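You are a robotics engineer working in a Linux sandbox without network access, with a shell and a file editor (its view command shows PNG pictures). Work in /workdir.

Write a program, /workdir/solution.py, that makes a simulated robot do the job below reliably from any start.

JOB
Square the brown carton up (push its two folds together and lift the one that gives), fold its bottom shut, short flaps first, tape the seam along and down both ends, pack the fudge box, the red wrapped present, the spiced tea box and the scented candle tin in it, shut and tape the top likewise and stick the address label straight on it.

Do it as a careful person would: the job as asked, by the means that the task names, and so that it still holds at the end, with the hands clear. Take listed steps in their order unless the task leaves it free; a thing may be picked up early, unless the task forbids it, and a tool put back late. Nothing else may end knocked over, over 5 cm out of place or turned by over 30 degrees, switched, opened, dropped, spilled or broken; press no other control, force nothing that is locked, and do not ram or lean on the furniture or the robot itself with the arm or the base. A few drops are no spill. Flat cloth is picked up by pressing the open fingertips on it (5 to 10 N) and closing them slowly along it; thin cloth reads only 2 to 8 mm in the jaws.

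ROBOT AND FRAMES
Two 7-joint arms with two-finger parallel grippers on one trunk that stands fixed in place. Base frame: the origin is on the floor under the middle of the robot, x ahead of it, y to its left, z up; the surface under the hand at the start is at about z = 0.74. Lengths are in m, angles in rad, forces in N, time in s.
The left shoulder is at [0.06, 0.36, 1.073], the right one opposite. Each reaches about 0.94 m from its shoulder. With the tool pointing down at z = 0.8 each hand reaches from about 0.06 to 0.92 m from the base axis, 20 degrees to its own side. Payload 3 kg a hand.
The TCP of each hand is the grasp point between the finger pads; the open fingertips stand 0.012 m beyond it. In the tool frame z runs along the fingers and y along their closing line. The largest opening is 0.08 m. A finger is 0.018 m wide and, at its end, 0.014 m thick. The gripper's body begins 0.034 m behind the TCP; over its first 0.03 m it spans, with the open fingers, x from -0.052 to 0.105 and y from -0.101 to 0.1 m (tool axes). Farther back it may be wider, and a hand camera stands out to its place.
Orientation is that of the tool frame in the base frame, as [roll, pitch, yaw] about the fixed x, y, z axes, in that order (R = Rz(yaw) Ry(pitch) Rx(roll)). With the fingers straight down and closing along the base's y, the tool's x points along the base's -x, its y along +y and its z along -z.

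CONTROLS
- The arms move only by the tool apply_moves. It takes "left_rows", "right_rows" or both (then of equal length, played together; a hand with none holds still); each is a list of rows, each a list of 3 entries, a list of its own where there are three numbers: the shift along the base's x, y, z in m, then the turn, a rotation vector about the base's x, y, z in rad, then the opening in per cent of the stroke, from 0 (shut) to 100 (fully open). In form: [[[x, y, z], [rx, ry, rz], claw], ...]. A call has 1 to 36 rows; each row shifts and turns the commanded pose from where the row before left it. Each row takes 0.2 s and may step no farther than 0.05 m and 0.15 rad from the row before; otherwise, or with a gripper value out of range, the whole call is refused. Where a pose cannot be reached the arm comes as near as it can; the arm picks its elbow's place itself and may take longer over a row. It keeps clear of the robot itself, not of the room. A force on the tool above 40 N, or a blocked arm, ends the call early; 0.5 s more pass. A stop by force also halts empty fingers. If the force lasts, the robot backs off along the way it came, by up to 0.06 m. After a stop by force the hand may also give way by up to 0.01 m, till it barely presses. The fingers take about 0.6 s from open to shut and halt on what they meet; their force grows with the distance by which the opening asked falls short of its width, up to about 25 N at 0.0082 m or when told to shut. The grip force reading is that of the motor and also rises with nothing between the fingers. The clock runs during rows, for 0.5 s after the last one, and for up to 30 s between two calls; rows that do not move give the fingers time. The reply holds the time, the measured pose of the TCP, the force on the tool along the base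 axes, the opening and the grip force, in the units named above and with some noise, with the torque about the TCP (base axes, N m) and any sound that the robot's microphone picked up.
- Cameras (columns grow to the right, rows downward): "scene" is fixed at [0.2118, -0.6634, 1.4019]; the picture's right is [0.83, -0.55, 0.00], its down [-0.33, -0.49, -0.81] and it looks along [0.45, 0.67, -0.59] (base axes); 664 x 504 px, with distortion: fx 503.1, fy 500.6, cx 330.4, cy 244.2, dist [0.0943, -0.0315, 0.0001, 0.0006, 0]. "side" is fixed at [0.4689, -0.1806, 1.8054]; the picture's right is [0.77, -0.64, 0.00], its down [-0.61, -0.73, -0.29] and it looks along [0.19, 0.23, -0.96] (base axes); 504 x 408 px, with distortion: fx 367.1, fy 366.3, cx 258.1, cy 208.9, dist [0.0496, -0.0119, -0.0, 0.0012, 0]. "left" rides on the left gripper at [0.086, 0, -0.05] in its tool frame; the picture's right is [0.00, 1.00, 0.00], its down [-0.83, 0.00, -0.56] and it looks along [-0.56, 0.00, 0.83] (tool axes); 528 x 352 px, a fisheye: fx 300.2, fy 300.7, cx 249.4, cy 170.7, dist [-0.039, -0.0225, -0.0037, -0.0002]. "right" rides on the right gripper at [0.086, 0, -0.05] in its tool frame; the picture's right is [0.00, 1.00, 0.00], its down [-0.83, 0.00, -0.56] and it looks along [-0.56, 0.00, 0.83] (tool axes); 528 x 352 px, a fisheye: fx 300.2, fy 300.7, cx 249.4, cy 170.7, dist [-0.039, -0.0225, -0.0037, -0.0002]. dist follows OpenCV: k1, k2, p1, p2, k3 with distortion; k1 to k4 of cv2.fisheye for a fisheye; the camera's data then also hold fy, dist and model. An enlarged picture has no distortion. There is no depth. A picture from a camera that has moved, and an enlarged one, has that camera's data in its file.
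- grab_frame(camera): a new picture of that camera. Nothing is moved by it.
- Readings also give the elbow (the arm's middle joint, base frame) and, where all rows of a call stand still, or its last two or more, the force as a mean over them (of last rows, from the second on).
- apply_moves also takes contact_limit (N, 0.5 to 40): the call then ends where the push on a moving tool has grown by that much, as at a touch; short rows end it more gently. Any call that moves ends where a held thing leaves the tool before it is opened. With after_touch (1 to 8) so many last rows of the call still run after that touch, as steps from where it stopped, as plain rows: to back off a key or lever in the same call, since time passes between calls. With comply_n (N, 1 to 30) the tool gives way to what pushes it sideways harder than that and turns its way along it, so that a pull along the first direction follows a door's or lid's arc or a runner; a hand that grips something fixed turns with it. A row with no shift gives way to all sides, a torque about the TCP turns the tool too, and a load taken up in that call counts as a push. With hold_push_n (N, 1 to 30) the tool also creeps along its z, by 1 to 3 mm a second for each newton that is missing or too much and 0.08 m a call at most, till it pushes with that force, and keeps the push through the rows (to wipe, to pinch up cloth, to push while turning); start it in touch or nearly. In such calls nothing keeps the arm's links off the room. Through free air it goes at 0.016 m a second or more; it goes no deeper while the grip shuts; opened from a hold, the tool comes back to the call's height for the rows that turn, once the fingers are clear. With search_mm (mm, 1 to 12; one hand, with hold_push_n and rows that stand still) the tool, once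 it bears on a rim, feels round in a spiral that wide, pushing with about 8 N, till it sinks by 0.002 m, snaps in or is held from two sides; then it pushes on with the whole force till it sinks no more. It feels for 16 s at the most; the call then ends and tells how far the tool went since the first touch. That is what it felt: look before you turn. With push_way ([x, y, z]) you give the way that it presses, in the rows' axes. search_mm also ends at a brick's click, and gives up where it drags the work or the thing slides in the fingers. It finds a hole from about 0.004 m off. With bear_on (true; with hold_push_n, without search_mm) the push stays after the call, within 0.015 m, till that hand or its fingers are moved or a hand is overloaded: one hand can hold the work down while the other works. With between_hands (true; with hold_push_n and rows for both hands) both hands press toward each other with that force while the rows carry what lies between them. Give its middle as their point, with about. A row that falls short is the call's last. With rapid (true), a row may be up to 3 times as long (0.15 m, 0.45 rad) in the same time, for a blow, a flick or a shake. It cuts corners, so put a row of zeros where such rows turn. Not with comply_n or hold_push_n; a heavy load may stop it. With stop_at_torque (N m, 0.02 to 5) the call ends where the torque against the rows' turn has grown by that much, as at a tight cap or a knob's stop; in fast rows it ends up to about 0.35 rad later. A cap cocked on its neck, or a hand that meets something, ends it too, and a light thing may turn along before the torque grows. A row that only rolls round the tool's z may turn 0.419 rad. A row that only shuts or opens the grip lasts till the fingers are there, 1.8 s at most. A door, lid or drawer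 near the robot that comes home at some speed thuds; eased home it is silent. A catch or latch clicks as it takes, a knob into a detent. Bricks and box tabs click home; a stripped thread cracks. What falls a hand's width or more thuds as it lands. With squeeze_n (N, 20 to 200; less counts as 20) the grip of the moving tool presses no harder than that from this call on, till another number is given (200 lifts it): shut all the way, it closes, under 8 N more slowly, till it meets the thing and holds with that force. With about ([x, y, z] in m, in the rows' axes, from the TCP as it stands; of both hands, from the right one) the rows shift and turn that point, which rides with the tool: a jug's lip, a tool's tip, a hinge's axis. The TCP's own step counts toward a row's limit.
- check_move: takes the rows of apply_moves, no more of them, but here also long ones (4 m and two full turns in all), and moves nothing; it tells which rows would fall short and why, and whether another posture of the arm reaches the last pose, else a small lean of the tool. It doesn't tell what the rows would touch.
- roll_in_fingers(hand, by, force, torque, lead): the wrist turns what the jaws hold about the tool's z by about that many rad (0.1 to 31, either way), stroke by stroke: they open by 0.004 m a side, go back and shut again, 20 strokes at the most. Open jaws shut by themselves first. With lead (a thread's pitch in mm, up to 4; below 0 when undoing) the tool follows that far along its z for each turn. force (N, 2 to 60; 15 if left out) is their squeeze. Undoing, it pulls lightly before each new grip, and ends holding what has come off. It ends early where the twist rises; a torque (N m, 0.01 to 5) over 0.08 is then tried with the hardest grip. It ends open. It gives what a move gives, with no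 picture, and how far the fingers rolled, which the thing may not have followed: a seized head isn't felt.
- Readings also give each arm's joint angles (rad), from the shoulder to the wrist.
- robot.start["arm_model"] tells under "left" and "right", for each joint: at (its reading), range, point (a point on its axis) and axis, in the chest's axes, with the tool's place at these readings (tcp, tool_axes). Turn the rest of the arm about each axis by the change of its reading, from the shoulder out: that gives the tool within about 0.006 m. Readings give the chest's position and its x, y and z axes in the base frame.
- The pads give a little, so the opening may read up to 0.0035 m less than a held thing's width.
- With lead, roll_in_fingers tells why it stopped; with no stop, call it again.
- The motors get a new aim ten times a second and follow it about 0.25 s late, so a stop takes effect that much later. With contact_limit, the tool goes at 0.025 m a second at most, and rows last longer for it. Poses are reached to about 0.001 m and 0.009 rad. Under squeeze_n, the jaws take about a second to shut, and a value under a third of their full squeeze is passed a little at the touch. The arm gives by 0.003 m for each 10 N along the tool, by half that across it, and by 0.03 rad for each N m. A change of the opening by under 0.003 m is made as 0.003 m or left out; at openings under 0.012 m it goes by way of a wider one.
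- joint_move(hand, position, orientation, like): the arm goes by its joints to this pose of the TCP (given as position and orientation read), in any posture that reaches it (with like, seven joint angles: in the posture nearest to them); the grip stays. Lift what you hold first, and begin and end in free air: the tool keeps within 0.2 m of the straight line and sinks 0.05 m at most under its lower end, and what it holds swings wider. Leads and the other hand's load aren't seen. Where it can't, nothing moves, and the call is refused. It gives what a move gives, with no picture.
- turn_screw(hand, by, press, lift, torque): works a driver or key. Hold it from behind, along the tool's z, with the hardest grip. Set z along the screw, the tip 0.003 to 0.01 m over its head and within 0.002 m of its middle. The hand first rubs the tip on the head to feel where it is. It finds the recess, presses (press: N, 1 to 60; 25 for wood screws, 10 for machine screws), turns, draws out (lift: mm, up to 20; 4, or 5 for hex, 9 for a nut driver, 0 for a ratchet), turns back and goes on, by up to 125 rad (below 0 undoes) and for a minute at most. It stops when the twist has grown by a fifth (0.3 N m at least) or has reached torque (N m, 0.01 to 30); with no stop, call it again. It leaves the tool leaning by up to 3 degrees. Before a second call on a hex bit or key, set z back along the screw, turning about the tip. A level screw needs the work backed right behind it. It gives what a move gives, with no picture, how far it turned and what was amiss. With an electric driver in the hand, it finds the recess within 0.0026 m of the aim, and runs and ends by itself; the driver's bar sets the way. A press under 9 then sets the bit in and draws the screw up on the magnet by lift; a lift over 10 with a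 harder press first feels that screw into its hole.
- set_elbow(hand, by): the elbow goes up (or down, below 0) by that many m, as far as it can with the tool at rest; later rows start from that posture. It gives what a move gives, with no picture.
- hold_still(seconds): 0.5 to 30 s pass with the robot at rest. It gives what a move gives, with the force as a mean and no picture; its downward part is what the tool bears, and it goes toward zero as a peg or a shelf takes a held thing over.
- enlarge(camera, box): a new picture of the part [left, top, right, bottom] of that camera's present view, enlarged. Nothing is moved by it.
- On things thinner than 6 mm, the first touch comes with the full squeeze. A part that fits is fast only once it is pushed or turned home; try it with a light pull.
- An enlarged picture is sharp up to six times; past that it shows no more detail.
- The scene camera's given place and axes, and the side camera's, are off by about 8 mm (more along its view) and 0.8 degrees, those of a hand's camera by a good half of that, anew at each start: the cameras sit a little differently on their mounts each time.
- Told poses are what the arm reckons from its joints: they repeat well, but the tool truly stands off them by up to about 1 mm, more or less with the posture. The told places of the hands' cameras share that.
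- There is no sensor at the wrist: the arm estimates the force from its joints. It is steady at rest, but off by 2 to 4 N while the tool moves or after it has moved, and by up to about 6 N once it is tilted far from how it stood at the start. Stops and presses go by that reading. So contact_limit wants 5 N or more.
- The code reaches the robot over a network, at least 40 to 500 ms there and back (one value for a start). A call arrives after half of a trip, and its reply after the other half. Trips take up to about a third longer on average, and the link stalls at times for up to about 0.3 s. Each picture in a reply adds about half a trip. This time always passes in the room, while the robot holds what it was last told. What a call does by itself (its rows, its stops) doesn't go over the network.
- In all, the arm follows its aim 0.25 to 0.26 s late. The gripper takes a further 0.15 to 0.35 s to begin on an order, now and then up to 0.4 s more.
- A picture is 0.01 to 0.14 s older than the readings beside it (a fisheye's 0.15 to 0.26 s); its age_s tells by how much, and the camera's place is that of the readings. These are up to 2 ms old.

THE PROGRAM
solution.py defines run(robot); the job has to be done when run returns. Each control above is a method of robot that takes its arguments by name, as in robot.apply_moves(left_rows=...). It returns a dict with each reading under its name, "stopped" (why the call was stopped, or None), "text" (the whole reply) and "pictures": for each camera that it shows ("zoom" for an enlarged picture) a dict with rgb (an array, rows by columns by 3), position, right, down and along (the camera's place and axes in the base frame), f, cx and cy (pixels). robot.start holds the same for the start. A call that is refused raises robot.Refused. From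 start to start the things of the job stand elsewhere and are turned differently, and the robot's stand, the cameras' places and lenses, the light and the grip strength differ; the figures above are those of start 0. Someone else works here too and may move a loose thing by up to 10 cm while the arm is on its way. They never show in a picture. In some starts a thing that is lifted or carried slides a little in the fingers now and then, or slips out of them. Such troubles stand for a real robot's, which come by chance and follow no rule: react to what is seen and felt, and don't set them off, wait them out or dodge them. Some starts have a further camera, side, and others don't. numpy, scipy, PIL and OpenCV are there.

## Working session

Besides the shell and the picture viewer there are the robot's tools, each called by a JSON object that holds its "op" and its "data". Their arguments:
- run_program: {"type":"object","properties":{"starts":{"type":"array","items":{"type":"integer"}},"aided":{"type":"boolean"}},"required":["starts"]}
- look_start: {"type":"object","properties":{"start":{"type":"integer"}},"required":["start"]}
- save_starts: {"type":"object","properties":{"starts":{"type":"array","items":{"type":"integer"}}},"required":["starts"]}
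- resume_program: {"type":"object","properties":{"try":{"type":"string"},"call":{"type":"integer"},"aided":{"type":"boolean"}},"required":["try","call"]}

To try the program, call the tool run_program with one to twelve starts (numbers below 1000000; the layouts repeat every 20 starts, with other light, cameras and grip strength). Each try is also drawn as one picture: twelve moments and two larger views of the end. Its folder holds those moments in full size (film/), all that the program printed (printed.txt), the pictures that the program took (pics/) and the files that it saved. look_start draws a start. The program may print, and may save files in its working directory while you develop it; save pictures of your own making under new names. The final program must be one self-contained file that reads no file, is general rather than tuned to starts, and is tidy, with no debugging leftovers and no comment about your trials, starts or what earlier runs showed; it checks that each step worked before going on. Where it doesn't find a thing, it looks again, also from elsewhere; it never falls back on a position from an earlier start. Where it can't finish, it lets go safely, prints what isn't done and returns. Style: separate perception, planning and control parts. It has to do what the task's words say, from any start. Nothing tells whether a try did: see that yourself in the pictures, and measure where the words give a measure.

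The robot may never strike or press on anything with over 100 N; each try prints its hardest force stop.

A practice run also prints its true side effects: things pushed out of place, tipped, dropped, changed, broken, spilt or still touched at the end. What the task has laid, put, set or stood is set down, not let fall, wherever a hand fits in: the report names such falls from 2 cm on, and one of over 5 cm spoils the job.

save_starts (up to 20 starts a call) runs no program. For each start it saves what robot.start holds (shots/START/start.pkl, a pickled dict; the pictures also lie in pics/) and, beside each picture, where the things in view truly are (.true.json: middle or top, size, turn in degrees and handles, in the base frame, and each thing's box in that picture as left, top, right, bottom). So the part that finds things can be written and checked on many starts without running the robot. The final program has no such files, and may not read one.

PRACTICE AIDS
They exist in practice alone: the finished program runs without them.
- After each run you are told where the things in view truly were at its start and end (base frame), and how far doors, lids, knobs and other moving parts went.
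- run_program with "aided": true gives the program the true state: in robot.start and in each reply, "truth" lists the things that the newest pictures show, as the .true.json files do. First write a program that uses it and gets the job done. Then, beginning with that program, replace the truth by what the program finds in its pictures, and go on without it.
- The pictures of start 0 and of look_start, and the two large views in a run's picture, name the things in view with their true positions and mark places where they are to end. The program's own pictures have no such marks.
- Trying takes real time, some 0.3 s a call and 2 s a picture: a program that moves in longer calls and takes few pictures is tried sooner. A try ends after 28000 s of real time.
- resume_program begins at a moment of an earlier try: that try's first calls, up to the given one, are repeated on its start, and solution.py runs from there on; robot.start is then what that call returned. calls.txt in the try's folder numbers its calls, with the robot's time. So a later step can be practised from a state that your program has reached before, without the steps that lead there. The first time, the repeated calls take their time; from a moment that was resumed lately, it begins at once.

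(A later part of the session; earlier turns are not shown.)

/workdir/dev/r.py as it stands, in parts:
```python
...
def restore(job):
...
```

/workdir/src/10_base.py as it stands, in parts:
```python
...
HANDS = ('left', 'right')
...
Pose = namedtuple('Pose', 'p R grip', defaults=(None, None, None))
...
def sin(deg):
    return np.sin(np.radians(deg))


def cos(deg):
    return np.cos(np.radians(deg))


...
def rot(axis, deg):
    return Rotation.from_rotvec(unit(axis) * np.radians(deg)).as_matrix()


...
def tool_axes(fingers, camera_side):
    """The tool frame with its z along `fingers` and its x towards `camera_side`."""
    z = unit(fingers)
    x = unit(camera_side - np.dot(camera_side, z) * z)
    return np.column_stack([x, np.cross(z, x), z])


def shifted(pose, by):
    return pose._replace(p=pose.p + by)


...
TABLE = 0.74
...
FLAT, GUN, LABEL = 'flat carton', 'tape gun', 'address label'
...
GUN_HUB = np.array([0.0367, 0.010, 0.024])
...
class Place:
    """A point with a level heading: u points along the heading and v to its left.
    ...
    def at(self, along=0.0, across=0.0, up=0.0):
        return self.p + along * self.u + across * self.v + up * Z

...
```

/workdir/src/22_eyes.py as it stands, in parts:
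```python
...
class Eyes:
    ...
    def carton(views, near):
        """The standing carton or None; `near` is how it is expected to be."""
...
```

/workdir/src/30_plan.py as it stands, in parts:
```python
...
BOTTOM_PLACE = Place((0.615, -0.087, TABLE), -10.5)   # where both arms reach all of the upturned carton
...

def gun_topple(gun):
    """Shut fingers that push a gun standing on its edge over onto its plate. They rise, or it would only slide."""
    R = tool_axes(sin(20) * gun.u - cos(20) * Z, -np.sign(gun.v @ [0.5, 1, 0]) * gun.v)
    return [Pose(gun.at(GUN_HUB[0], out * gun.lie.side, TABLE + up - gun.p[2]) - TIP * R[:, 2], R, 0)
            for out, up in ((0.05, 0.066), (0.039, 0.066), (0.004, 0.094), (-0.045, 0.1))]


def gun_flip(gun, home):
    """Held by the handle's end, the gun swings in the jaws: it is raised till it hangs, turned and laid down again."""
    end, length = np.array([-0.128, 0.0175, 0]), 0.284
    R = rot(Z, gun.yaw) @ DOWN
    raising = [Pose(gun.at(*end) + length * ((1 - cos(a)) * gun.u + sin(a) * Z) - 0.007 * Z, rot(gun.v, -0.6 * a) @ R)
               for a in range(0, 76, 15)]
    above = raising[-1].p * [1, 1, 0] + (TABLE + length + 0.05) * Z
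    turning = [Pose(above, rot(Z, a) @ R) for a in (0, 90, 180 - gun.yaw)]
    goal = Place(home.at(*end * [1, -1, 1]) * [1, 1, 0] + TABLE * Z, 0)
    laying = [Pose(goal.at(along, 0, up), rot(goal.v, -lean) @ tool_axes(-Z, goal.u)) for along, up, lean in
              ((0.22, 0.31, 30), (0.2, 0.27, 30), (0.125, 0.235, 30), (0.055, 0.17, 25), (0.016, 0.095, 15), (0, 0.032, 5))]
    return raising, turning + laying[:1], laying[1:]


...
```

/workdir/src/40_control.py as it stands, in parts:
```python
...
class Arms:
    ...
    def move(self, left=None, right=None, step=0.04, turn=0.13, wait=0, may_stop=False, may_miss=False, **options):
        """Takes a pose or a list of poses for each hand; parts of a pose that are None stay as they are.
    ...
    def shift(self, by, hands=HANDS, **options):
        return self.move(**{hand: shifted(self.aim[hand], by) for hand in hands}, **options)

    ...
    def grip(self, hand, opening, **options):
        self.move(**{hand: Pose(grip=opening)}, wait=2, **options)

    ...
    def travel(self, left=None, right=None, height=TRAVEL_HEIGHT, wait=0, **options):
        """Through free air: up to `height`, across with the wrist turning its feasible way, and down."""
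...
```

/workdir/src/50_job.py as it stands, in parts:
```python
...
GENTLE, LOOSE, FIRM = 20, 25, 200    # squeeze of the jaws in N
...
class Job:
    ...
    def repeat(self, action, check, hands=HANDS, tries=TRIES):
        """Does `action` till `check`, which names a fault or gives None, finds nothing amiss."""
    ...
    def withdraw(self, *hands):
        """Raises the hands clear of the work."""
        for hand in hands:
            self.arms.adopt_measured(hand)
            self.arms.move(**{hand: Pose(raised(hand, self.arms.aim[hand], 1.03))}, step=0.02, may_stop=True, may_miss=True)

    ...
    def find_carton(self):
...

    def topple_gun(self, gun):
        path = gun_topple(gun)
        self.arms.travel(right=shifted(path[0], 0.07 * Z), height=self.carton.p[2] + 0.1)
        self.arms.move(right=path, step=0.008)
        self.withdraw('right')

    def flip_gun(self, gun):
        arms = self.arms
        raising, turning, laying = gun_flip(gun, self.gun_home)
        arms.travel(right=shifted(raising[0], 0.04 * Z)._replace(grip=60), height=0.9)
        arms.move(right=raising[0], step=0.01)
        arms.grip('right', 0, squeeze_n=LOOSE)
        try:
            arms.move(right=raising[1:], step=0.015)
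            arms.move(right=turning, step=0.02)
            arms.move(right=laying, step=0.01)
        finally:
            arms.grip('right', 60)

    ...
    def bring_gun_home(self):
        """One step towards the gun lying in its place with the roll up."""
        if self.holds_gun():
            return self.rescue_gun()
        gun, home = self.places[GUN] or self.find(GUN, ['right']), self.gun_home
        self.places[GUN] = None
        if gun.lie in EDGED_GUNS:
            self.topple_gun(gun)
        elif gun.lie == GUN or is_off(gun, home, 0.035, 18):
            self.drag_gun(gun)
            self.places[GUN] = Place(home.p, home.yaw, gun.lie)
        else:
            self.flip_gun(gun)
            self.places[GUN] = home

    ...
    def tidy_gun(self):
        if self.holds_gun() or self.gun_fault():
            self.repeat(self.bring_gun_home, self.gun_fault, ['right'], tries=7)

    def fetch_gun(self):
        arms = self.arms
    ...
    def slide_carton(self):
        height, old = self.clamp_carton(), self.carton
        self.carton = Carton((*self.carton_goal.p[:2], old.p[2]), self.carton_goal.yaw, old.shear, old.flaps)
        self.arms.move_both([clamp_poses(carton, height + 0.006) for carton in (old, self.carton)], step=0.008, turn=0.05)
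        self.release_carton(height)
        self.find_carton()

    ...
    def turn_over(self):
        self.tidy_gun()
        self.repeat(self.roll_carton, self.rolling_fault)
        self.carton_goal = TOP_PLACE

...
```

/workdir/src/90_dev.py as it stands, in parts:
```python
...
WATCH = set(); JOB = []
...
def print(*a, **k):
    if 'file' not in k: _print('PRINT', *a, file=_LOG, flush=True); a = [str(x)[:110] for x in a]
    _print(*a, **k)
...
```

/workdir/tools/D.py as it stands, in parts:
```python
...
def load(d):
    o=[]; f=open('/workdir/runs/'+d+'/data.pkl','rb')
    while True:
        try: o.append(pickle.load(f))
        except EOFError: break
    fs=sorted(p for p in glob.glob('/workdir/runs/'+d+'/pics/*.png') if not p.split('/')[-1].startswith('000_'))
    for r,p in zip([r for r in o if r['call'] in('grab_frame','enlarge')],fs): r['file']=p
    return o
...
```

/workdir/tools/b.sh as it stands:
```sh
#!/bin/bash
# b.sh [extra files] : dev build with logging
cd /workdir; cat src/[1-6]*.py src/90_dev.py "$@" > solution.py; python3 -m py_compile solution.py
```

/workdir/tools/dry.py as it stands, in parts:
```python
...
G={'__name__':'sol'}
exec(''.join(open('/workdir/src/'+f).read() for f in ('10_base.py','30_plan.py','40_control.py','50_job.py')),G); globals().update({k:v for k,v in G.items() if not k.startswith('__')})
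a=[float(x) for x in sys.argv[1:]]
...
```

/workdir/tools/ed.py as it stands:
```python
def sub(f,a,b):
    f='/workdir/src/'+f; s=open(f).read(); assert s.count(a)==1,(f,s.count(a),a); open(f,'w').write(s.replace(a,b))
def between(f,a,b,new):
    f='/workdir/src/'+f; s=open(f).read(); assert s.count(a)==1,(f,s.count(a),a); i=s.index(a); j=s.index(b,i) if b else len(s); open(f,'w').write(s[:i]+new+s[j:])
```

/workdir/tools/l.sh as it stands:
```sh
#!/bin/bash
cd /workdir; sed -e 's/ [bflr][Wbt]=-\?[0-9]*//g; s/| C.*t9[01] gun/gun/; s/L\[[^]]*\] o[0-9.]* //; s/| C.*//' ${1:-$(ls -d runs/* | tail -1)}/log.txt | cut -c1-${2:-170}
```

{"op": "resume_program", "data": {"try": "096_start9", "call": 120, "aided": true}}

```text
start 9: the program ran to its end; ended at 518 s after 58 calls; force stops 0; side effects: none; picture: runs/100_start9/film.png
truly, at the start (base frame, m): brown carton middle [0.624, -0.055, 0.742], turned -90.0 degrees; fudge box middle [0.627, 0.199, 0.761], turned -2.0 degrees; brown carton inside top [0.579, -0.055, 0.818], turned -90.0 degrees; red wrapped present middle [0.529, 0.293, 0.763], turned 0.0 degrees; spiced tea box middle [0.629, 0.291, 0.765], turned 3.0 degrees; scented candle tin middle [0.529, 0.199, 0.764], turned -90.0 degrees; address label middle [0.753, 0.21, 0.815], turned -90.0 degrees; brown carton back wall middle [0.624, -0.205, 0.751], turned to 178.0 degrees (shut 90.0, open 0.0); brown carton back top flap middle [0.713, -0.205, 0.751], turned to 0.0 degrees (shut 90.0, open 0.0); brown carton right wall middle [0.624, -0.24, 0.744], turned to 2.0 degrees (shut 90.0, open 0.0); brown carton right top flap middle [0.709, -0.24, 0.744], turned to -0.0 degrees (shut 90.0, open 0.0); plywood mat middle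 [0.579, 0.245, 0.743], turned -90.0 degrees; brown carton back bottom flap middle [0.535, -0.205, 0.751], turned to 0.0 degrees (shut 90.0, open 0.0); brown carton right bottom flap middle [0.539, -0.24, 0.744], turned to -0.0 degrees (shut 90.0, open 0.0); brown carton front top flap middle [0.713, -0.055, 0.742], turned to 0.0 degrees (shut 90.0, open 0.0); brown carton left wall middle [0.624, -0.02, 0.748], turned to 2.0 degrees (shut 90.0, open 0.0)
truly, at the end (base frame, m): brown carton middle [0.625, -0.013, 0.866], turned 171.0 degrees; fudge box middle [0.627, 0.199, 0.761], turned -2.0 degrees; brown carton inside top [0.613, -0.089, 0.911], turned 171.0 degrees; red wrapped present middle [0.529, 0.293, 0.763], turned 0.0 degrees; spiced tea box middle [0.629, 0.291, 0.765], turned 3.0 degrees; scented candle tin middle [0.529, 0.199, 0.764], turned -90.0 degrees; address label middle [0.753, 0.21, 0.815], turned -90.0 degrees; red tape gun middle [0.649, -0.42, 0.769], turned 10.0 degrees; brown carton back wall middle [0.597, -0.165, 0.866], turned to 91.5 degrees (shut 90.0, open 0.0); brown carton back bottom flap middle [0.603, -0.127, 0.917], turned to 90.3 degrees (shut 90.0, open 0.0); brown carton front bottom flap middle [0.619, -0.051, 0.917], turned to 90.3 degrees (shut 90.0, open 0.0); brown carton right bottom flap middle [0.538, -0.078, 0.913], turned to 90.0 degrees (shut 90.0, open 0.0); brown carton left bottom flap middle [0.684, -0.1, 0.913], turned to 90.0 degrees (shut 90.0, open 0.0); brown carton back top flap middle [0.597, -0.164, 0.778], turned to 0.5 degrees (shut 90.0, open 0.0); brown carton left wall middle [0.721, -0.107, 0.866], turned to 88.5 degrees (shut 90.0, open 0.0); brown carton right wall middle [0.501, -0.071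, 0.866], turned to 88.5 degrees (shut 90.0, open 0.0)
truly, parts that move: brown carton back wall turns from 90 (shut) to 0 (open) degrees: 178 at the start, 45 to 178 on the way, 91.5 at the end; brown carton back top flap turns from 90 (shut) to 0 (open) degrees: 0 at the start, -0.8 to 1.8 on the way, 0.5 at the end; brown carton right wall turns from 90 (shut) to 0 (open) degrees: 2 at the start, 2 to 135 on the way, 88.5 at the end; brown carton right top flap turns from 90 (shut) to 0 (open) degrees: -0 at the start, -0 to -0 on the way, 0 at the end; brown carton back bottom flap turns from 90 (shut) to 0 (open) degrees: 0 at the start, -62.8 to 90.3 on the way, 90.3 at the end; brown carton right bottom flap turns from 90 (shut) to 0 (open) degrees: -0 at the start, -0 to 121.2 on the way, 90 at the end; brown carton front top flap turns from 90 (shut) to 0 (open) degrees: 0 at the start, -0.2 to 3 on the way, 1.1 at the end; brown carton left wall turns from 90 (shut) to 0 (open) degrees: 2 at the start, 2 to 135 on the way, 88.5 at the end
Fault: the tape gun does not lie in its place
Fault: the tape gun does not lie in its place
DONE
```

```bash
cd /workdir && tools/l.sh runs/100_start9 190 | grep -v '^[0-9]* t[0-9]* \(look\|withdraw\)' | head -70
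```

```text
126 t344 joint_move left [-0.319, 0.15, 0.979, 1.581, -0.082, 1.395, -0.471] [0.525, 0.093, 0.061, 1.576, 0.04, 1.398, -0.55]
SEE carton 2 ['e0.74 c0.98', 'e0.97 c0.93'] [ 0.6091 -0.0889  0.9165] y-9.0 s-0.7 [90, 90, 90, 90] err [-1.9  0.1  0. ] 0.3 0.8
SEE tape gun  3 ['e0.46 c1.00', 'e0.48 c0.89'] None 
SEE Edged(side=-1, pitch=8, level=0.781)  3 ['e0.68 c0.62', 'e0.90 c1.00'] [ 0.4875 -0.3443  0.781 ] 12.9 err [-1.5  1.7  2. ] -2.1
SEE Edged(side=-1, pitch=8, level=0.781)  3 ['e0.77 c1.00', 'e0.89 c1.00'] [ 0.4892 -0.3453  0.781 ] 14.7 err [0.2 0.7 2. ] -0.3
140 t391 topple_gun:1420 R[0, -1, 2] o0.0 q0.21 g16 gun[0.489, -0.346, 0.779] y15.0 t89
141 t399 topple_gun:1421 R[-1, 1, 0] o0.0 q-0.06 g16 gun[0.474, -0.298, 0.786] y33.0 t62
SEE tape gun  3 ['e0.49 c1.00', 'e0.49 c0.85'] None 
SEE Edged(side=-1, pitch=8, level=0.781)  3 ['e0.60 c0.67', 'e0.89 c1.00'] [ 0.4861 -0.3249  0.781 ] 19.2 err [-1.9  2.1  2. ] -1.8
SEE Edged(side=-1, pitch=8, level=0.781)  3 ['e0.75 c1.00', 'e0.88 c1.00'] [ 0.488  -0.3258  0.781 ] 21.0 err [-0.   1.2  2. ] 0.0
PRINT Fault: the tape gun does not lie in its place
155 t446 topple_gun:1420 R[-2, 0, 1] o0.0 q-0.10 g24 gun[0.488, -0.327, 0.779] y21.0 t89
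156 t452 topple_gun:1421 R[-2, -2, 0] o0.0 q-0.11 g25 gun[0.456, -0.253, 0.77] y32.0 t1
SEE tape gun  3 ['e0.97 c1.00', 'e0.57 c0.92'] [ 0.4553 -0.2539  0.769 ] 30.7 err [-1.7 -0.9  0. ] -2.3
SEE tape gun  3 ['e0.98 c1.00', 'e0.48 c0.80'] [ 0.4557 -0.2531  0.769 ] 32.7 err [-1.3 -0.1  0. ] -0.3
PRINT Fault: the tape gun does not lie in its place
171 t497 drag_gun:1411 R[-2, -4, 2] o56.0 q-0.20 g0 gun[0.457, -0.253, 0.769] y33.0 t0
172 t499 drag_gun:1412 R[-2, -3, 3] o56.0 q-0.14 g0 gun[0.457, -0.253, 0.769] y33.0 t0
173 t502 drag_gun:1413 R[-1, -1, 15] o55.8 q-0.09 g0 gun[0.457, -0.253, 0.769] y33.0 t0
174 t508 drag_gun:1415 R[-3, 2, 16] o56.0 q0.06 g0 gun[0.649, -0.42, 0.769] y10.0 t0
SEE tape gun  1 ['e0.99 c1.00'] [ 0.6464 -0.4202  0.769 ] 9.4 err [-2.6 -0.2  0. ] -0.6
PRINT DONE
```

```bash
cd /workdir && cat > /tmp/p.py <<'E'
exec(open('/workdir/tools/ed.py').read())
between('30_plan.py','def gun_topple(gun):','def gun_flip(','''def gun_tipping(gun, home):
    """A gun that stands on its edge is taken by the roll, carried home and tipped over onto its plate."""
    side = gun.lie.side

    def hold(place, tipped=0, lift=0.0):
        Q = rot(place.u, side * tipped)
        rim = place.at(GUN_HUB[0], -0.026 * side, TABLE + lift - place.p[2])
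        return Pose(rim + Q @ (0.025 * side * place.v + 0.09 * Z), Q @ tool_axes(sin(20) * place.u - cos(20) * Z, -place.u))

    stand = Place(home.at(0, 0.01 + 0.06 * side), home.yaw)
    return hold(gun), hold(stand, lift=0.012), [hold(stand, tipped, 0.001) for tipped in range(0, 43, 7)]


''')
between('50_job.py','    def topple_gun(self, gun):','    def flip_gun(','''    def tip_gun_over(self, gun):
        arms = self.arms
        grasp, over_home, tipping = gun_tipping(gun, self.gun_home)
        arms.travel(right=shifted(grasp, 0.05 * Z)._replace(grip=100), height=self.carton.p[2] + 0.1)
        arms.move(right=grasp, step=0.01)
        arms.grip('right', 0, squeeze_n=LOOSE)
        try:
            arms.travel(right=over_home, height=over_home.p[2])
            arms.move(right=tipping, step=0.008)
        finally:
            arms.grip('right', 100)
        arms.shift(-0.06 * tipping[-1].R[:, 2], ['right'], step=0.008)

''')
sub('50_job.py','            self.topple_gun(gun)\n','            self.tip_gun_over(gun)\n            self.places[GUN] = home\n')
E
python3 /tmp/p.py && tools/b.sh dev/r.py
```

```text
(no output)
```

{"op": "resume_program", "data": {"try": "096_start9", "call": 120, "aided": true}}

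```text
start 9: the program ran to its end; ended at 409 s after 28 calls; force stops 0; side effects: none; picture: runs/101_start9/film.png
truly, at the start (base frame, m): brown carton middle [0.624, -0.055, 0.742], turned -90.0 degrees; fudge box middle [0.627, 0.199, 0.761], turned -2.0 degrees; brown carton inside top [0.579, -0.055, 0.818], turned -90.0 degrees; red wrapped present middle [0.529, 0.293, 0.763], turned 0.0 degrees; spiced tea box middle [0.629, 0.291, 0.765], turned 3.0 degrees; scented candle tin middle [0.529, 0.199, 0.764], turned -90.0 degrees; address label middle [0.753, 0.21, 0.815], turned -90.0 degrees; brown carton back wall middle [0.624, -0.205, 0.751], turned to 178.0 degrees (shut 90.0, open 0.0); brown carton back top flap middle [0.713, -0.205, 0.751], turned to 0.0 degrees (shut 90.0, open 0.0); brown carton right wall middle [0.624, -0.24, 0.744], turned to 2.0 degrees (shut 90.0, open 0.0); brown carton right top flap middle [0.709, -0.24, 0.744], turned to -0.0 degrees (shut 90.0, open 0.0); plywood mat middle [0.579, 0.245, 0.743], turned -90.0 degrees; brown carton back bottom flap middle [0.535, -0.205, 0.751], turned to 0.0 degrees (shut 90.0, open 0.0); brown carton right bottom flap middle [0.539, -0.24, 0.744], turned to -0.0 degrees (shut 90.0, open 0.0); brown carton front top flap middle [0.713, -0.055, 0.742], turned to 0.0 degrees (shut 90.0, open 0.0); brown carton left wall middle [0.624, -0.02, 0.748], turned to 2.0 degrees (shut 90.0, open 0.0)
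truly, at the end (base frame, m): brown carton middle [0.63, 0.0, 0.866], turned 164.0 degrees; fudge box middle [0.627, 0.199, 0.761], turned -2.0 degrees; brown carton inside top [0.61, -0.074, 0.911], turned 164.0 degrees; red wrapped present middle [0.529, 0.293, 0.763], turned 0.0 degrees; spiced tea box middle [0.629, 0.291, 0.765], turned 3.0 degrees; scented candle tin middle [0.529, 0.199, 0.764], turned -90.0 degrees; address label middle [0.753, 0.21, 0.815], turned -90.0 degrees; red tape gun middle [0.649, -0.415, 0.769], turned 22.0 degrees; brown carton back wall middle [0.586, -0.147, 0.866], turned to 91.5 degrees (shut 90.0, open 0.0); brown carton front bottom flap middle [0.62, -0.037, 0.917], turned to 90.3 degrees (shut 90.0, open 0.0); brown carton right bottom flap middle [0.537, -0.054, 0.913], turned to 90.0 degrees (shut 90.0, open 0.0); brown carton back bottom flap middle [0.596, -0.11, 0.917], turned to 90.3 degrees (shut 90.0, open 0.0); brown carton left bottom flap middle [0.679, -0.092, 0.913], turned to 90.0 degrees (shut 90.0, open 0.0); brown carton right wall middle [0.5, -0.043, 0.866], turned to 88.5 degrees (shut 90.0, open 0.0); brown carton left wall middle [0.716, -0.103, 0.866], turned to 88.5 degrees (shut 90.0, open 0.0); brown carton back top flap middle [0.586, -0.147, 0.778], turned to 0.3 degrees (shut 90.0, open 0.0)
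truly, parts that move: brown carton back wall turns from 90 (shut) to 0 (open) degrees: 178 at the start, 91.5 to 178 on the way, 91.5 at the end; brown carton back top flap turns from 90 (shut) to 0 (open) degrees: 0 at the start, 0 to 0.5 on the way, 0.3 at the end; brown carton right wall turns from 90 (shut) to 0 (open) degrees: 2 at the start, 2 to 88.5 on the way, 88.5 at the end; brown carton right top flap turns from 90 (shut) to 0 (open) degrees: -0 at the start, -0 to -0 on the way, 0 at the end; brown carton back bottom flap turns from 90 (shut) to 0 (open) degrees: 0 at the start, 0 to 90.3 on the way, 90.3 at the end; brown carton right bottom flap turns from 90 (shut) to 0 (open) degrees: -0 at the start, -0 to 90 on the way, 90 at the end; brown carton front top flap turns from 90 (shut) to 0 (open) degrees: 0 at the start, 0 to 1.1 on the way, 1.1 at the end; brown carton left wall turns from 90 (shut) to 0 (open) degrees: 2 at the start, 2 to 88.5 on the way, 88.5 at the end
DONE
```

```bash
cd /workdir && tools/l.sh runs/101_start9 190 | grep -v '^[0-9]* t[0-9]* \(look\|withdraw\)' | head -70
python3 tools/res.py 096_start5 97 > dev/r.py; cat >> dev/r.py <<'E'
def main(job, steps):
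    restore(job); WATCH.add('red tape gun')
    job.withdraw(*HANDS); job.find_carton()
    job.places[GUN]=None
    job.tidy_gun(); print('DONE')
E
tools/b.sh dev/r.py
```

```text
126 t343 joint_move left [-0.316, 0.154, 0.979, 1.576, -0.089, 1.401, -0.469] [0.562, 0.094, 0.024, 1.573, 0.04, 1.405, -0.555]
SEE carton 2 ['e0.73 c0.99', 'e0.97 c0.92'] [ 0.6092 -0.0889  0.9165] y-9.0 s-0.7 [90, 90, 90, 90] err [-1.8  0.1  0. ] 0.3 0.8
SEE tape gun  3 ['e0.46 c1.00', 'e0.49 c0.85'] None 
SEE Edged(side=-1, pitch=8, level=0.781)  3 ['e0.57 c0.67', 'e0.89 c1.00'] [ 0.4876 -0.3442  0.781 ] 12.9 err [-1.4  1.8  2. ] -2.1
SEE Edged(side=-1, pitch=8, level=0.781)  3 ['e0.77 c1.00', 'e0.89 c1.00'] [ 0.4893 -0.3451  0.781 ] 14.8 err [0.3 0.9 2. ] -0.2
139 t386 tip_gun_over:1427 R[-2, 0, 0] o79.7 q-0.04 g0 gun[0.489, -0.346, 0.779] y15.0 t89
140 t388 tip_gun_over:1428 R[-1, -1, 1] o79.7 q0.00 g0 gun[0.489, -0.346, 0.779] y15.0 t89
141 t391 tip_gun_over:1429 R[-2, 0, 1] o50.0 q0.02 g23 gun[0.488, -0.344, 0.779] y15.0 t89
142 t394 tip_gun_over:1431 R[-2, -1, -3] o50.0 q0.01 g22 gun[0.655, -0.468, 0.791] y11.0 t90
143 t396 tip_gun_over:1431 R[-2, -2, -4] o50.0 q-0.16 g23 gun[0.657, -0.469, 0.792] y10.0 t90
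144 t399 tip_gun_over:1432 R[0, -5, -3] o50.0 q-0.11 g23 gun[0.65, -0.435, 0.788] y14.0 t48
145 t401 tip_gun_over:1434 R[2, -4, 1] o80.0 q0.19 g0 gun[0.648, -0.428, 0.786] y15.0 t38
146 t404 tip_gun_over:1435 R[2, -3, 0] o80.0 q0.18 g0 gun[0.649, -0.415, 0.769] y22.0 t0
SEE tape gun  1 ['e0.99 c1.00'] [ 0.6464 -0.4144  0.769 ] 21.2 err [-2.6  0.6  0. ] -0.8
PRINT DONE
```

```bash
cd /workdir && grep -E '^(13[6-9]|14[0-9]) ' runs/101_start9/log.txt | sed -e 's/ [bflr][Wbt]=-\?[0-9]*//g' | cut -c1-200; python3 - <<'E'
import sys; sys.path.insert(0,'/workdir/tools'); from D import *
for r in load('101_start9'):
    if r['n']>=139: print(r['n'], r['right_elbow'], r['right_position'], r['right_joint angles'])
E
```

```text
137 t381 look:1225 L[1, -2, -1] o79.6 R[-3, 0, 1] o79.7 q-0.33 g0 | C[0.625, -0.013, 0.866] y171.0 t90 gun[0.489, -0.346, 0.779] y15.0 t89
139 t386 tip_gun_over:1427 L[1, 1, 1] o79.6 R[-2, 0, 0] o79.7 q-0.04 g0 | C[0.625, -0.013, 0.866] y171.0 t90 gun[0.489, -0.346, 0.779] y15.0 t89
140 t388 tip_gun_over:1428 L[-1, 0, 1] o79.6 R[-1, -1, 1] o79.7 q0.00 g0 | C[0.625, -0.013, 0.866] y171.0 t90 gun[0.489, -0.346, 0.779] y15.0 t89
141 t391 tip_gun_over:1429 L[-1, 0, 1] o79.6 R[-2, 0, 1] o50.0 q0.02 g23 | C[0.625, -0.013, 0.866] y171.0 t90 gun[0.488, -0.344, 0.779] y15.0 t89
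142 t394 tip_gun_over:1431 L[1, 0, 2] o79.6 R[-2, -1, -3] o50.0 q0.01 g22 | C[0.625, -0.013, 0.866] y171.0 t90 gun[0.655, -0.468, 0.791] y11.0 t90
143 t396 tip_gun_over:1431 L[1, 0, 2] o79.6 R[-2, -2, -4] o50.0 q-0.16 g23 | C[0.625, -0.013, 0.866] y171.0 t90 gun[0.657, -0.469, 0.792] y10.0 t90
144 t399 tip_gun_over:1432 L[2, -1, 0] o79.6 R[0, -5, -3] o50.0 q-0.11 g23 | C[0.628, -0.007, 0.866] y168.0 t90 gun[0.65, -0.435, 0.788] y14.0 t48
145 t401 tip_gun_over:1434 L[2, -1, 0] o79.6 R[2, -4, 1] o80.0 q0.19 g0 | C[0.628, -0.007, 0.866] y168.0 t90 gun[0.648, -0.428, 0.786] y15.0 t38
146 t404 tip_gun_over:1435 L[2, 0, 0] o79.6 R[2, -3, 0] o80.0 q0.18 g0 | C[0.63, 0.0, 0.866] y164.0 t90 gun[0.649, -0.415, 0.769] y22.0 t0
147 t408 look:1225 L[3, -1, 0] o79.6 R[0, 0, 2] o80.0 q-0.10 g0 | C[0.63, 0.0, 0.866] y164.0 t90 gun[0.649, -0.415, 0.769] y22.0 t0
139 [0.1681, -0.3211, 1.379] [0.5234, -0.3336, 0.8797] [0.696, 0.113, -0.497, 2.644, 0.944, 0.084, -0.977]
140 [0.2158, -0.295, 1.353] [0.523, -0.3339, 0.8299] [0.534, 0.293, -0.29, 2.505, 1.525, 0.077, -1.499]
141 [0.2158, -0.295, 1.353] [0.5229, -0.3339, 0.83] [0.534, 0.293, -0.291, 2.506, 1.52, 0.079, -1.496]
142 [0.299, -0.3142, 1.2912] [0.6907, -0.4612, 0.8414] [0.349, 0.606, -0.482, 2.019, 1.019, 0.389, -1.114]
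143 [0.299, -0.3132, 1.29] [0.6931, -0.4618, 0.8425] [0.351, 0.609, -0.485, 2.014, 1.016, 0.389, -1.1]
144 [0.2538, -0.113, 1.1629] [0.6814, -0.3958, 0.8249] [1.124, 1.14, -0.979, 2.129, 0.82, 0.077, -0.515]
145 [0.2538, -0.113, 1.1629] [0.6811, -0.3963, 0.8252] [1.124, 1.141, -0.981, 2.129, 0.819, 0.079, -0.515]
146 [0.203, -0.0868, 1.1811] [0.6545, -0.3625, 0.866] [1.328, 1.107, -1.105, 2.243, 0.833, 0.171, -0.499]
147 [0.21, -0.213, 1.3231] [0.6127, -0.4203, 1.0291] [1.178, 0.632, -1.478, 1.972, 0.625, 1.281, -0.541]
148 [0.21, -0.213, 1.3231] [0.6127, -0.4203, 1.0291] [1.178, 0.632, -1.478, 1.972, 0.625, 1.281, -0.541]
```

{"op": "resume_program", "data": {"try": "096_start5", "call": 97, "aided": true}}

```text
start 5: the program ran to its end; ended at 295 s after 40 calls; force stops 0; side effects: none; picture: runs/102_start5/film.png
truly, at the start (base frame, m): brown carton middle [0.651, -0.068, 0.742], turned -91.0 degrees; fudge box middle [0.633, 0.206, 0.761], turned 1.0 degrees; brown carton inside top [0.606, -0.067, 0.818], turned -91.0 degrees; red wrapped present middle [0.53, 0.295, 0.763], turned 3.0 degrees; spiced tea box middle [0.63, 0.298, 0.765], turned 6.0 degrees; scented candle tin middle [0.535, 0.201, 0.764], turned -87.0 degrees; address label middle [0.74, 0.207, 0.815], turned -93.0 degrees; brown carton back wall middle [0.649, -0.218, 0.751], turned to 178.0 degrees (shut 90.0, open 0.0); brown carton back bottom flap middle [0.56, -0.217, 0.751], turned to 0.0 degrees (shut 90.0, open 0.0); brown carton right wall middle [0.648, -0.253, 0.744], turned to 2.0 degrees (shut 90.0, open 0.0); brown carton right bottom flap middle [0.563, -0.252, 0.744], turned to -0.0 degrees (shut 90.0, open 0.0); brown carton front bottom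 flap middle [0.562, -0.067, 0.742], turned to 0.0 degrees (shut 90.0, open 0.0); brown carton back top flap middle [0.737, -0.219, 0.751], turned to 0.0 degrees (shut 90.0, open 0.0); brown carton left wall middle [0.651, -0.033, 0.748], turned to 2.0 degrees (shut 90.0, open 0.0); brown carton left bottom flap middle [0.566, -0.032, 0.748], turned to 0.0 degrees (shut 90.0, open 0.0); brown carton front top flap middle [0.74, -0.069, 0.742], turned to 0.0 degrees (shut 90.0, open 0.0)
truly, at the end (base frame, m): brown carton middle [0.63, -0.008, 0.866], turned 169.0 degrees; fudge box middle [0.633, 0.206, 0.761], turned 1.0 degrees; brown carton inside top [0.616, -0.084, 0.911], turned 169.0 degrees; red wrapped present middle [0.53, 0.295, 0.763], turned 3.0 degrees; spiced tea box middle [0.63, 0.298, 0.765], turned 6.0 degrees; scented candle tin middle [0.535, 0.201, 0.764], turned -87.0 degrees; address label middle [0.74, 0.207, 0.815], turned -93.0 degrees; red tape gun middle [0.648, -0.422, 0.769], turned -7.0 degrees; brown carton back bottom flap middle [0.6, -0.134, 0.947], turned to 38.8 degrees (shut 90.0, open 0.0); brown carton front bottom flap middle [0.625, -0.032, 0.947], turned to 39.6 degrees (shut 90.0, open 0.0); brown carton back wall middle [0.595, -0.158, 0.866], turned to 92.3 degrees (shut 90.0, open 0.0); brown carton right bottom flap middle [0.54, -0.071, 0.914], turned to 88.3 degrees (shut 90.0, open 0.0); brown carton left bottom flap middle [0.685, -0.096, 0.914], turned to 88.4 degrees (shut 90.0, open 0.0); brown carton back top flap middle [0.595, -0.157, 0.778], turned to 1.1 degrees (shut 90.0, open 0.0); brown carton left wall middle [0.722, -0.105, 0.866], turned to 87.7 degrees (shut 90.0, open 0.0); brown carton right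 wall middle [0.503, -0.062, 0.866], turned to 87.7 degrees (shut 90.0, open 0.0)
truly, parts that move: brown carton back wall turns from 90 (shut) to 0 (open) degrees: 178 at the start, 92.3 to 178 on the way, 92.3 at the end; brown carton back bottom flap turns from 90 (shut) to 0 (open) degrees: 0 at the start, 0 to 38.8 on the way, 38.8 at the end; brown carton right wall turns from 90 (shut) to 0 (open) degrees: 2 at the start, 2 to 87.7 on the way, 87.7 at the end; brown carton right bottom flap turns from 90 (shut) to 0 (open) degrees: -0 at the start, -0 to 88.3 on the way, 88.3 at the end; brown carton front bottom flap turns from 90 (shut) to 0 (open) degrees: 0 at the start, 0 to 39.6 on the way, 39.6 at the end; brown carton back top flap turns from 90 (shut) to 0 (open) degrees: 0 at the start, 0 to 1.1 on the way, 1.1 at the end; brown carton left wall turns from 90 (shut) to 0 (open) degrees: 2 at the start, 2 to 87.7 on the way, 87.7 at the end; brown carton left bottom flap turns from 90 (shut) to 0 (open) degrees: 0 at the start, 0 to 88.4 on the way, 88.4 at the end
DONE
```

```bash
cd /workdir && cat > /tmp/p.py <<'E'
exec(open('/workdir/tools/ed.py').read())
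sub('30_plan.py','for tipped in range(0, 43, 7)]','for tipped in range(0, 37, 6)]')
sub('30_plan.py','stand = Place(home.at(0, 0.01 + 0.06 * side), home.yaw)','stand = Place(home.at(0, 0.065 * side), home.yaw + 8 * side)')
sub('50_job.py',"""            self.repeat(self.bring_gun_home, self.gun_fault, ['right'], tries=7)
""","""            self.repeat(self.bring_gun_home, self.gun_fault, ['right'], tries=7)
            self.find_carton()
""")
E
python3 /tmp/p.py; tools/l.sh runs/102_start5 170 | grep -v '^[0-9]* t[0-9]* \(look\|withdraw\)' | tail -14
cat >> dev/r.py <<'E'
def main(job, steps):
    restore(job); WATCH.add('red tape gun')
    job.withdraw(*HANDS); job.find_carton()
    job.places[GUN]=None
    job.tidy_gun(); print('TIDY')
    job.carton_goal=Place((0.66,-0.05,TABLE),-25); job.slide_carton()
    job.carton_goal=BOTTOM_PLACE
    job.repeat(job.tape_shut, job.tape_fault, tries=2); job.turn_over(); print('DONE')
E
tools/b.sh dev/r.py
```

```text
SEE carton 2 ['e0.78 c0.94', 'e0.71 c0.89'] [ 0.6115 -0.0824  0.9165] y-10.8 s-1.3 [88, 89, 86, 39] err [-1.   0.6  0. ] 0.3 1.0
SEE upturned tape gun  3 ['e0.44 c1.00', 'e0.51 c0.59'] [ 0.9655 -0.5521  0.767 ] -2.9 err [ 200.5 -267.1  -22. ] 23.1
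SEE tape gun  3 ['e0.24 c0.63', 'e0.23 c0.61'] None 
SEE Edged(side=1, pitch=22.5, level=0.789)  3 ['e0.83 c0.98', 'e0.53 c0.94'] [ 0.7641 -0.2845  0.789 ] -28.6 err [-0.9  0.5  0. ] -2.6
SEE Edged(side=1, pitch=22.5, level=0.789)  3 ['e0.80 c0.98', 'e0.62 c1.00'] [ 0.7642 -0.2838  0.789 ] -27.4 err [-0.8  1.2  0. ] -1.4
129 t277 tip_gun_over:1427 R[1, 0, 0] o80.0 q0.07 g0 gun[0.765, -0.285, 0.789] y-26.0 t90
130 t279 tip_gun_over:1428 R[0, 0, 0] o80.0 q-0.12 g0 gun[0.765, -0.285, 0.789] y-26.0 t90
131 t281 tip_gun_over:1429 R[1, 0, 0] o54.4 q-0.36 g26 gun[0.765, -0.284, 0.789] y-26.0 t90
132 t284 tip_gun_over:1431 R[0, -1, -4] o54.4 q-0.13 g26 gun[0.642, -0.332, 0.802] y11.0 t90
133 t288 tip_gun_over:1432 R[1, 3, -4] o54.4 q0.08 g26 gun[0.65, -0.371, 0.795] y-3.0 t48
134 t289 tip_gun_over:1434 R[0, 0, -2] o80.0 q0.14 g0 gun[0.649, -0.376, 0.789] y-5.0 t42
135 t291 tip_gun_over:1435 R[2, 3, -2] o80.0 q0.22 g0 gun[0.648, -0.422, 0.769] y-7.0 t0
SEE tape gun  1 ['e0.98 c1.00'] [ 0.648  -0.4223  0.769 ] -7.6 err [ 0.  -0.3  0. ] -0.6
PRINT DONE
```

{"op": "resume_program", "data": {"try": "096_start5", "call": 97, "aided": true}}

```text
start 5: the program ran to its end; ended at 868 s after 751 calls; force stops 0; side effects: none; picture: runs/103_start5/film.png
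truly, at the start (base frame, m): brown carton middle [0.651, -0.068, 0.742], turned -91.0 degrees; fudge box middle [0.633, 0.206, 0.761], turned 1.0 degrees; brown carton inside top [0.606, -0.067, 0.818], turned -91.0 degrees; red wrapped present middle [0.53, 0.295, 0.763], turned 3.0 degrees; spiced tea box middle [0.63, 0.298, 0.765], turned 6.0 degrees; scented candle tin middle [0.535, 0.201, 0.764], turned -87.0 degrees; address label middle [0.74, 0.207, 0.815], turned -93.0 degrees; brown carton back wall middle [0.649, -0.218, 0.751], turned to 178.0 degrees (shut 90.0, open 0.0); brown carton back bottom flap middle [0.56, -0.217, 0.751], turned to 0.0 degrees (shut 90.0, open 0.0); brown carton right wall middle [0.648, -0.253, 0.744], turned to 2.0 degrees (shut 90.0, open 0.0); brown carton right bottom flap middle [0.563, -0.252, 0.744], turned to -0.0 degrees (shut 90.0, open 0.0); brown carton front bottom flap middle [0.562, -0.067, 0.742], turned to 0.0 degrees (shut 90.0, open 0.0); brown carton back top flap middle [0.737, -0.219, 0.751], turned to 0.0 degrees (shut 90.0, open 0.0); brown carton left wall middle [0.651, -0.033, 0.748], turned to 2.0 degrees (shut 90.0, open 0.0); brown carton left bottom flap middle [0.566, -0.032, 0.748], turned to 0.0 degrees (shut 90.0, open 0.0); brown carton front top flap middle [0.74, -0.069, 0.742], turned to 0.0 degrees (shut 90.0, open 0.0)
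truly, at the end (base frame, m): brown carton middle [0.695, 0.017, 0.866], turned 154.0 degrees; fudge box middle [0.633, 0.206, 0.761], turned 1.0 degrees; brown carton inside top [0.661, -0.052, 0.911], turned 154.0 degrees; red wrapped present middle [0.53, 0.295, 0.763], turned 3.0 degrees; spiced tea box middle [0.63, 0.298, 0.765], turned 6.0 degrees; scented candle tin middle [0.535, 0.201, 0.764], turned -87.0 degrees; address label middle [0.74, 0.208, 0.815], turned -93.0 degrees; brown carton back bottom flap middle [0.636, -0.099, 0.948], turned to 37.2 degrees (shut 90.0, open 0.0); brown carton front bottom flap middle [0.685, -0.004, 0.947], turned to 38.4 degrees (shut 90.0, open 0.0); brown carton right bottom flap middle [0.594, -0.02, 0.915], turned to 86.9 degrees (shut 90.0, open 0.0); brown carton left bottom flap middle [0.727, -0.083, 0.915], turned to 87.0 degrees (shut 90.0, open 0.0); brown carton back wall middle [0.625, -0.12, 0.866], turned to 91.1 degrees (shut 90.0, open 0.0); brown carton right wall middle [0.559, -0.003, 0.866], turned to 88.9 degrees (shut 90.0, open 0.0); brown carton left wall middle [0.761, -0.1, 0.866], turned to 88.9 degrees (shut 90.0, open 0.0); brown carton back top flap middle [0.626, -0.119, 0.778], turned to 1.3 degrees (shut 90.0, open 0.0); brown carton front top flap middle [0.695, 0.017, 0.778], turned to 1.0 degrees (shut 90.0, open 0.0)
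truly, parts that move: brown carton back wall turns from 90 (shut) to 0 (open) degrees: 178 at the start, 91.1 to 178 on the way, 91.1 at the end; brown carton back bottom flap turns from 90 (shut) to 0 (open) degrees: 0 at the start, 0 to 38.8 on the way, 37.2 at the end; brown carton right wall turns from 90 (shut) to 0 (open) degrees: 2 at the start, 2 to 88.9 on the way, 88.9 at the end; brown carton right bottom flap turns from 90 (shut) to 0 (open) degrees: -0 at the start, -0 to 88.3 on the way, 86.9 at the end; brown carton front bottom flap turns from 90 (shut) to 0 (open) degrees: 0 at the start, 0 to 39.6 on the way, 38.4 at the end; brown carton back top flap turns from 90 (shut) to 0 (open) degrees: 0 at the start, 0 to 1.3 on the way, 1.3 at the end; brown carton left wall turns from 90 (shut) to 0 (open) degrees: 2 at the start, 2 to 88.9 on the way, 88.9 at the end; brown carton left bottom flap turns from 90 (shut) to 0 (open) degrees: 0 at the start, 0 to 88.4 on the way, 87 at the end
Fault: the tape gun does not lie in its place
TIDY
Trouble: a pose was out of reach
Fault: the tape gun does not lie in its place
Trouble: a pose was out of reach
Fault: the tape gun does not lie in its place
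Trouble: a pose was out of reach
Fault: the tape gun does not lie in its place
Trouble: a pose was out of reach
Fault: the tape gun does not lie in its place
Trouble: a pose was out of reach
Fault: the tape gun does not lie in its place
Trouble: a pose was out of reach
Fault: the tape gun does not lie in its place
Trouble: a pose was out of reach
SystemError('too many calls')
```

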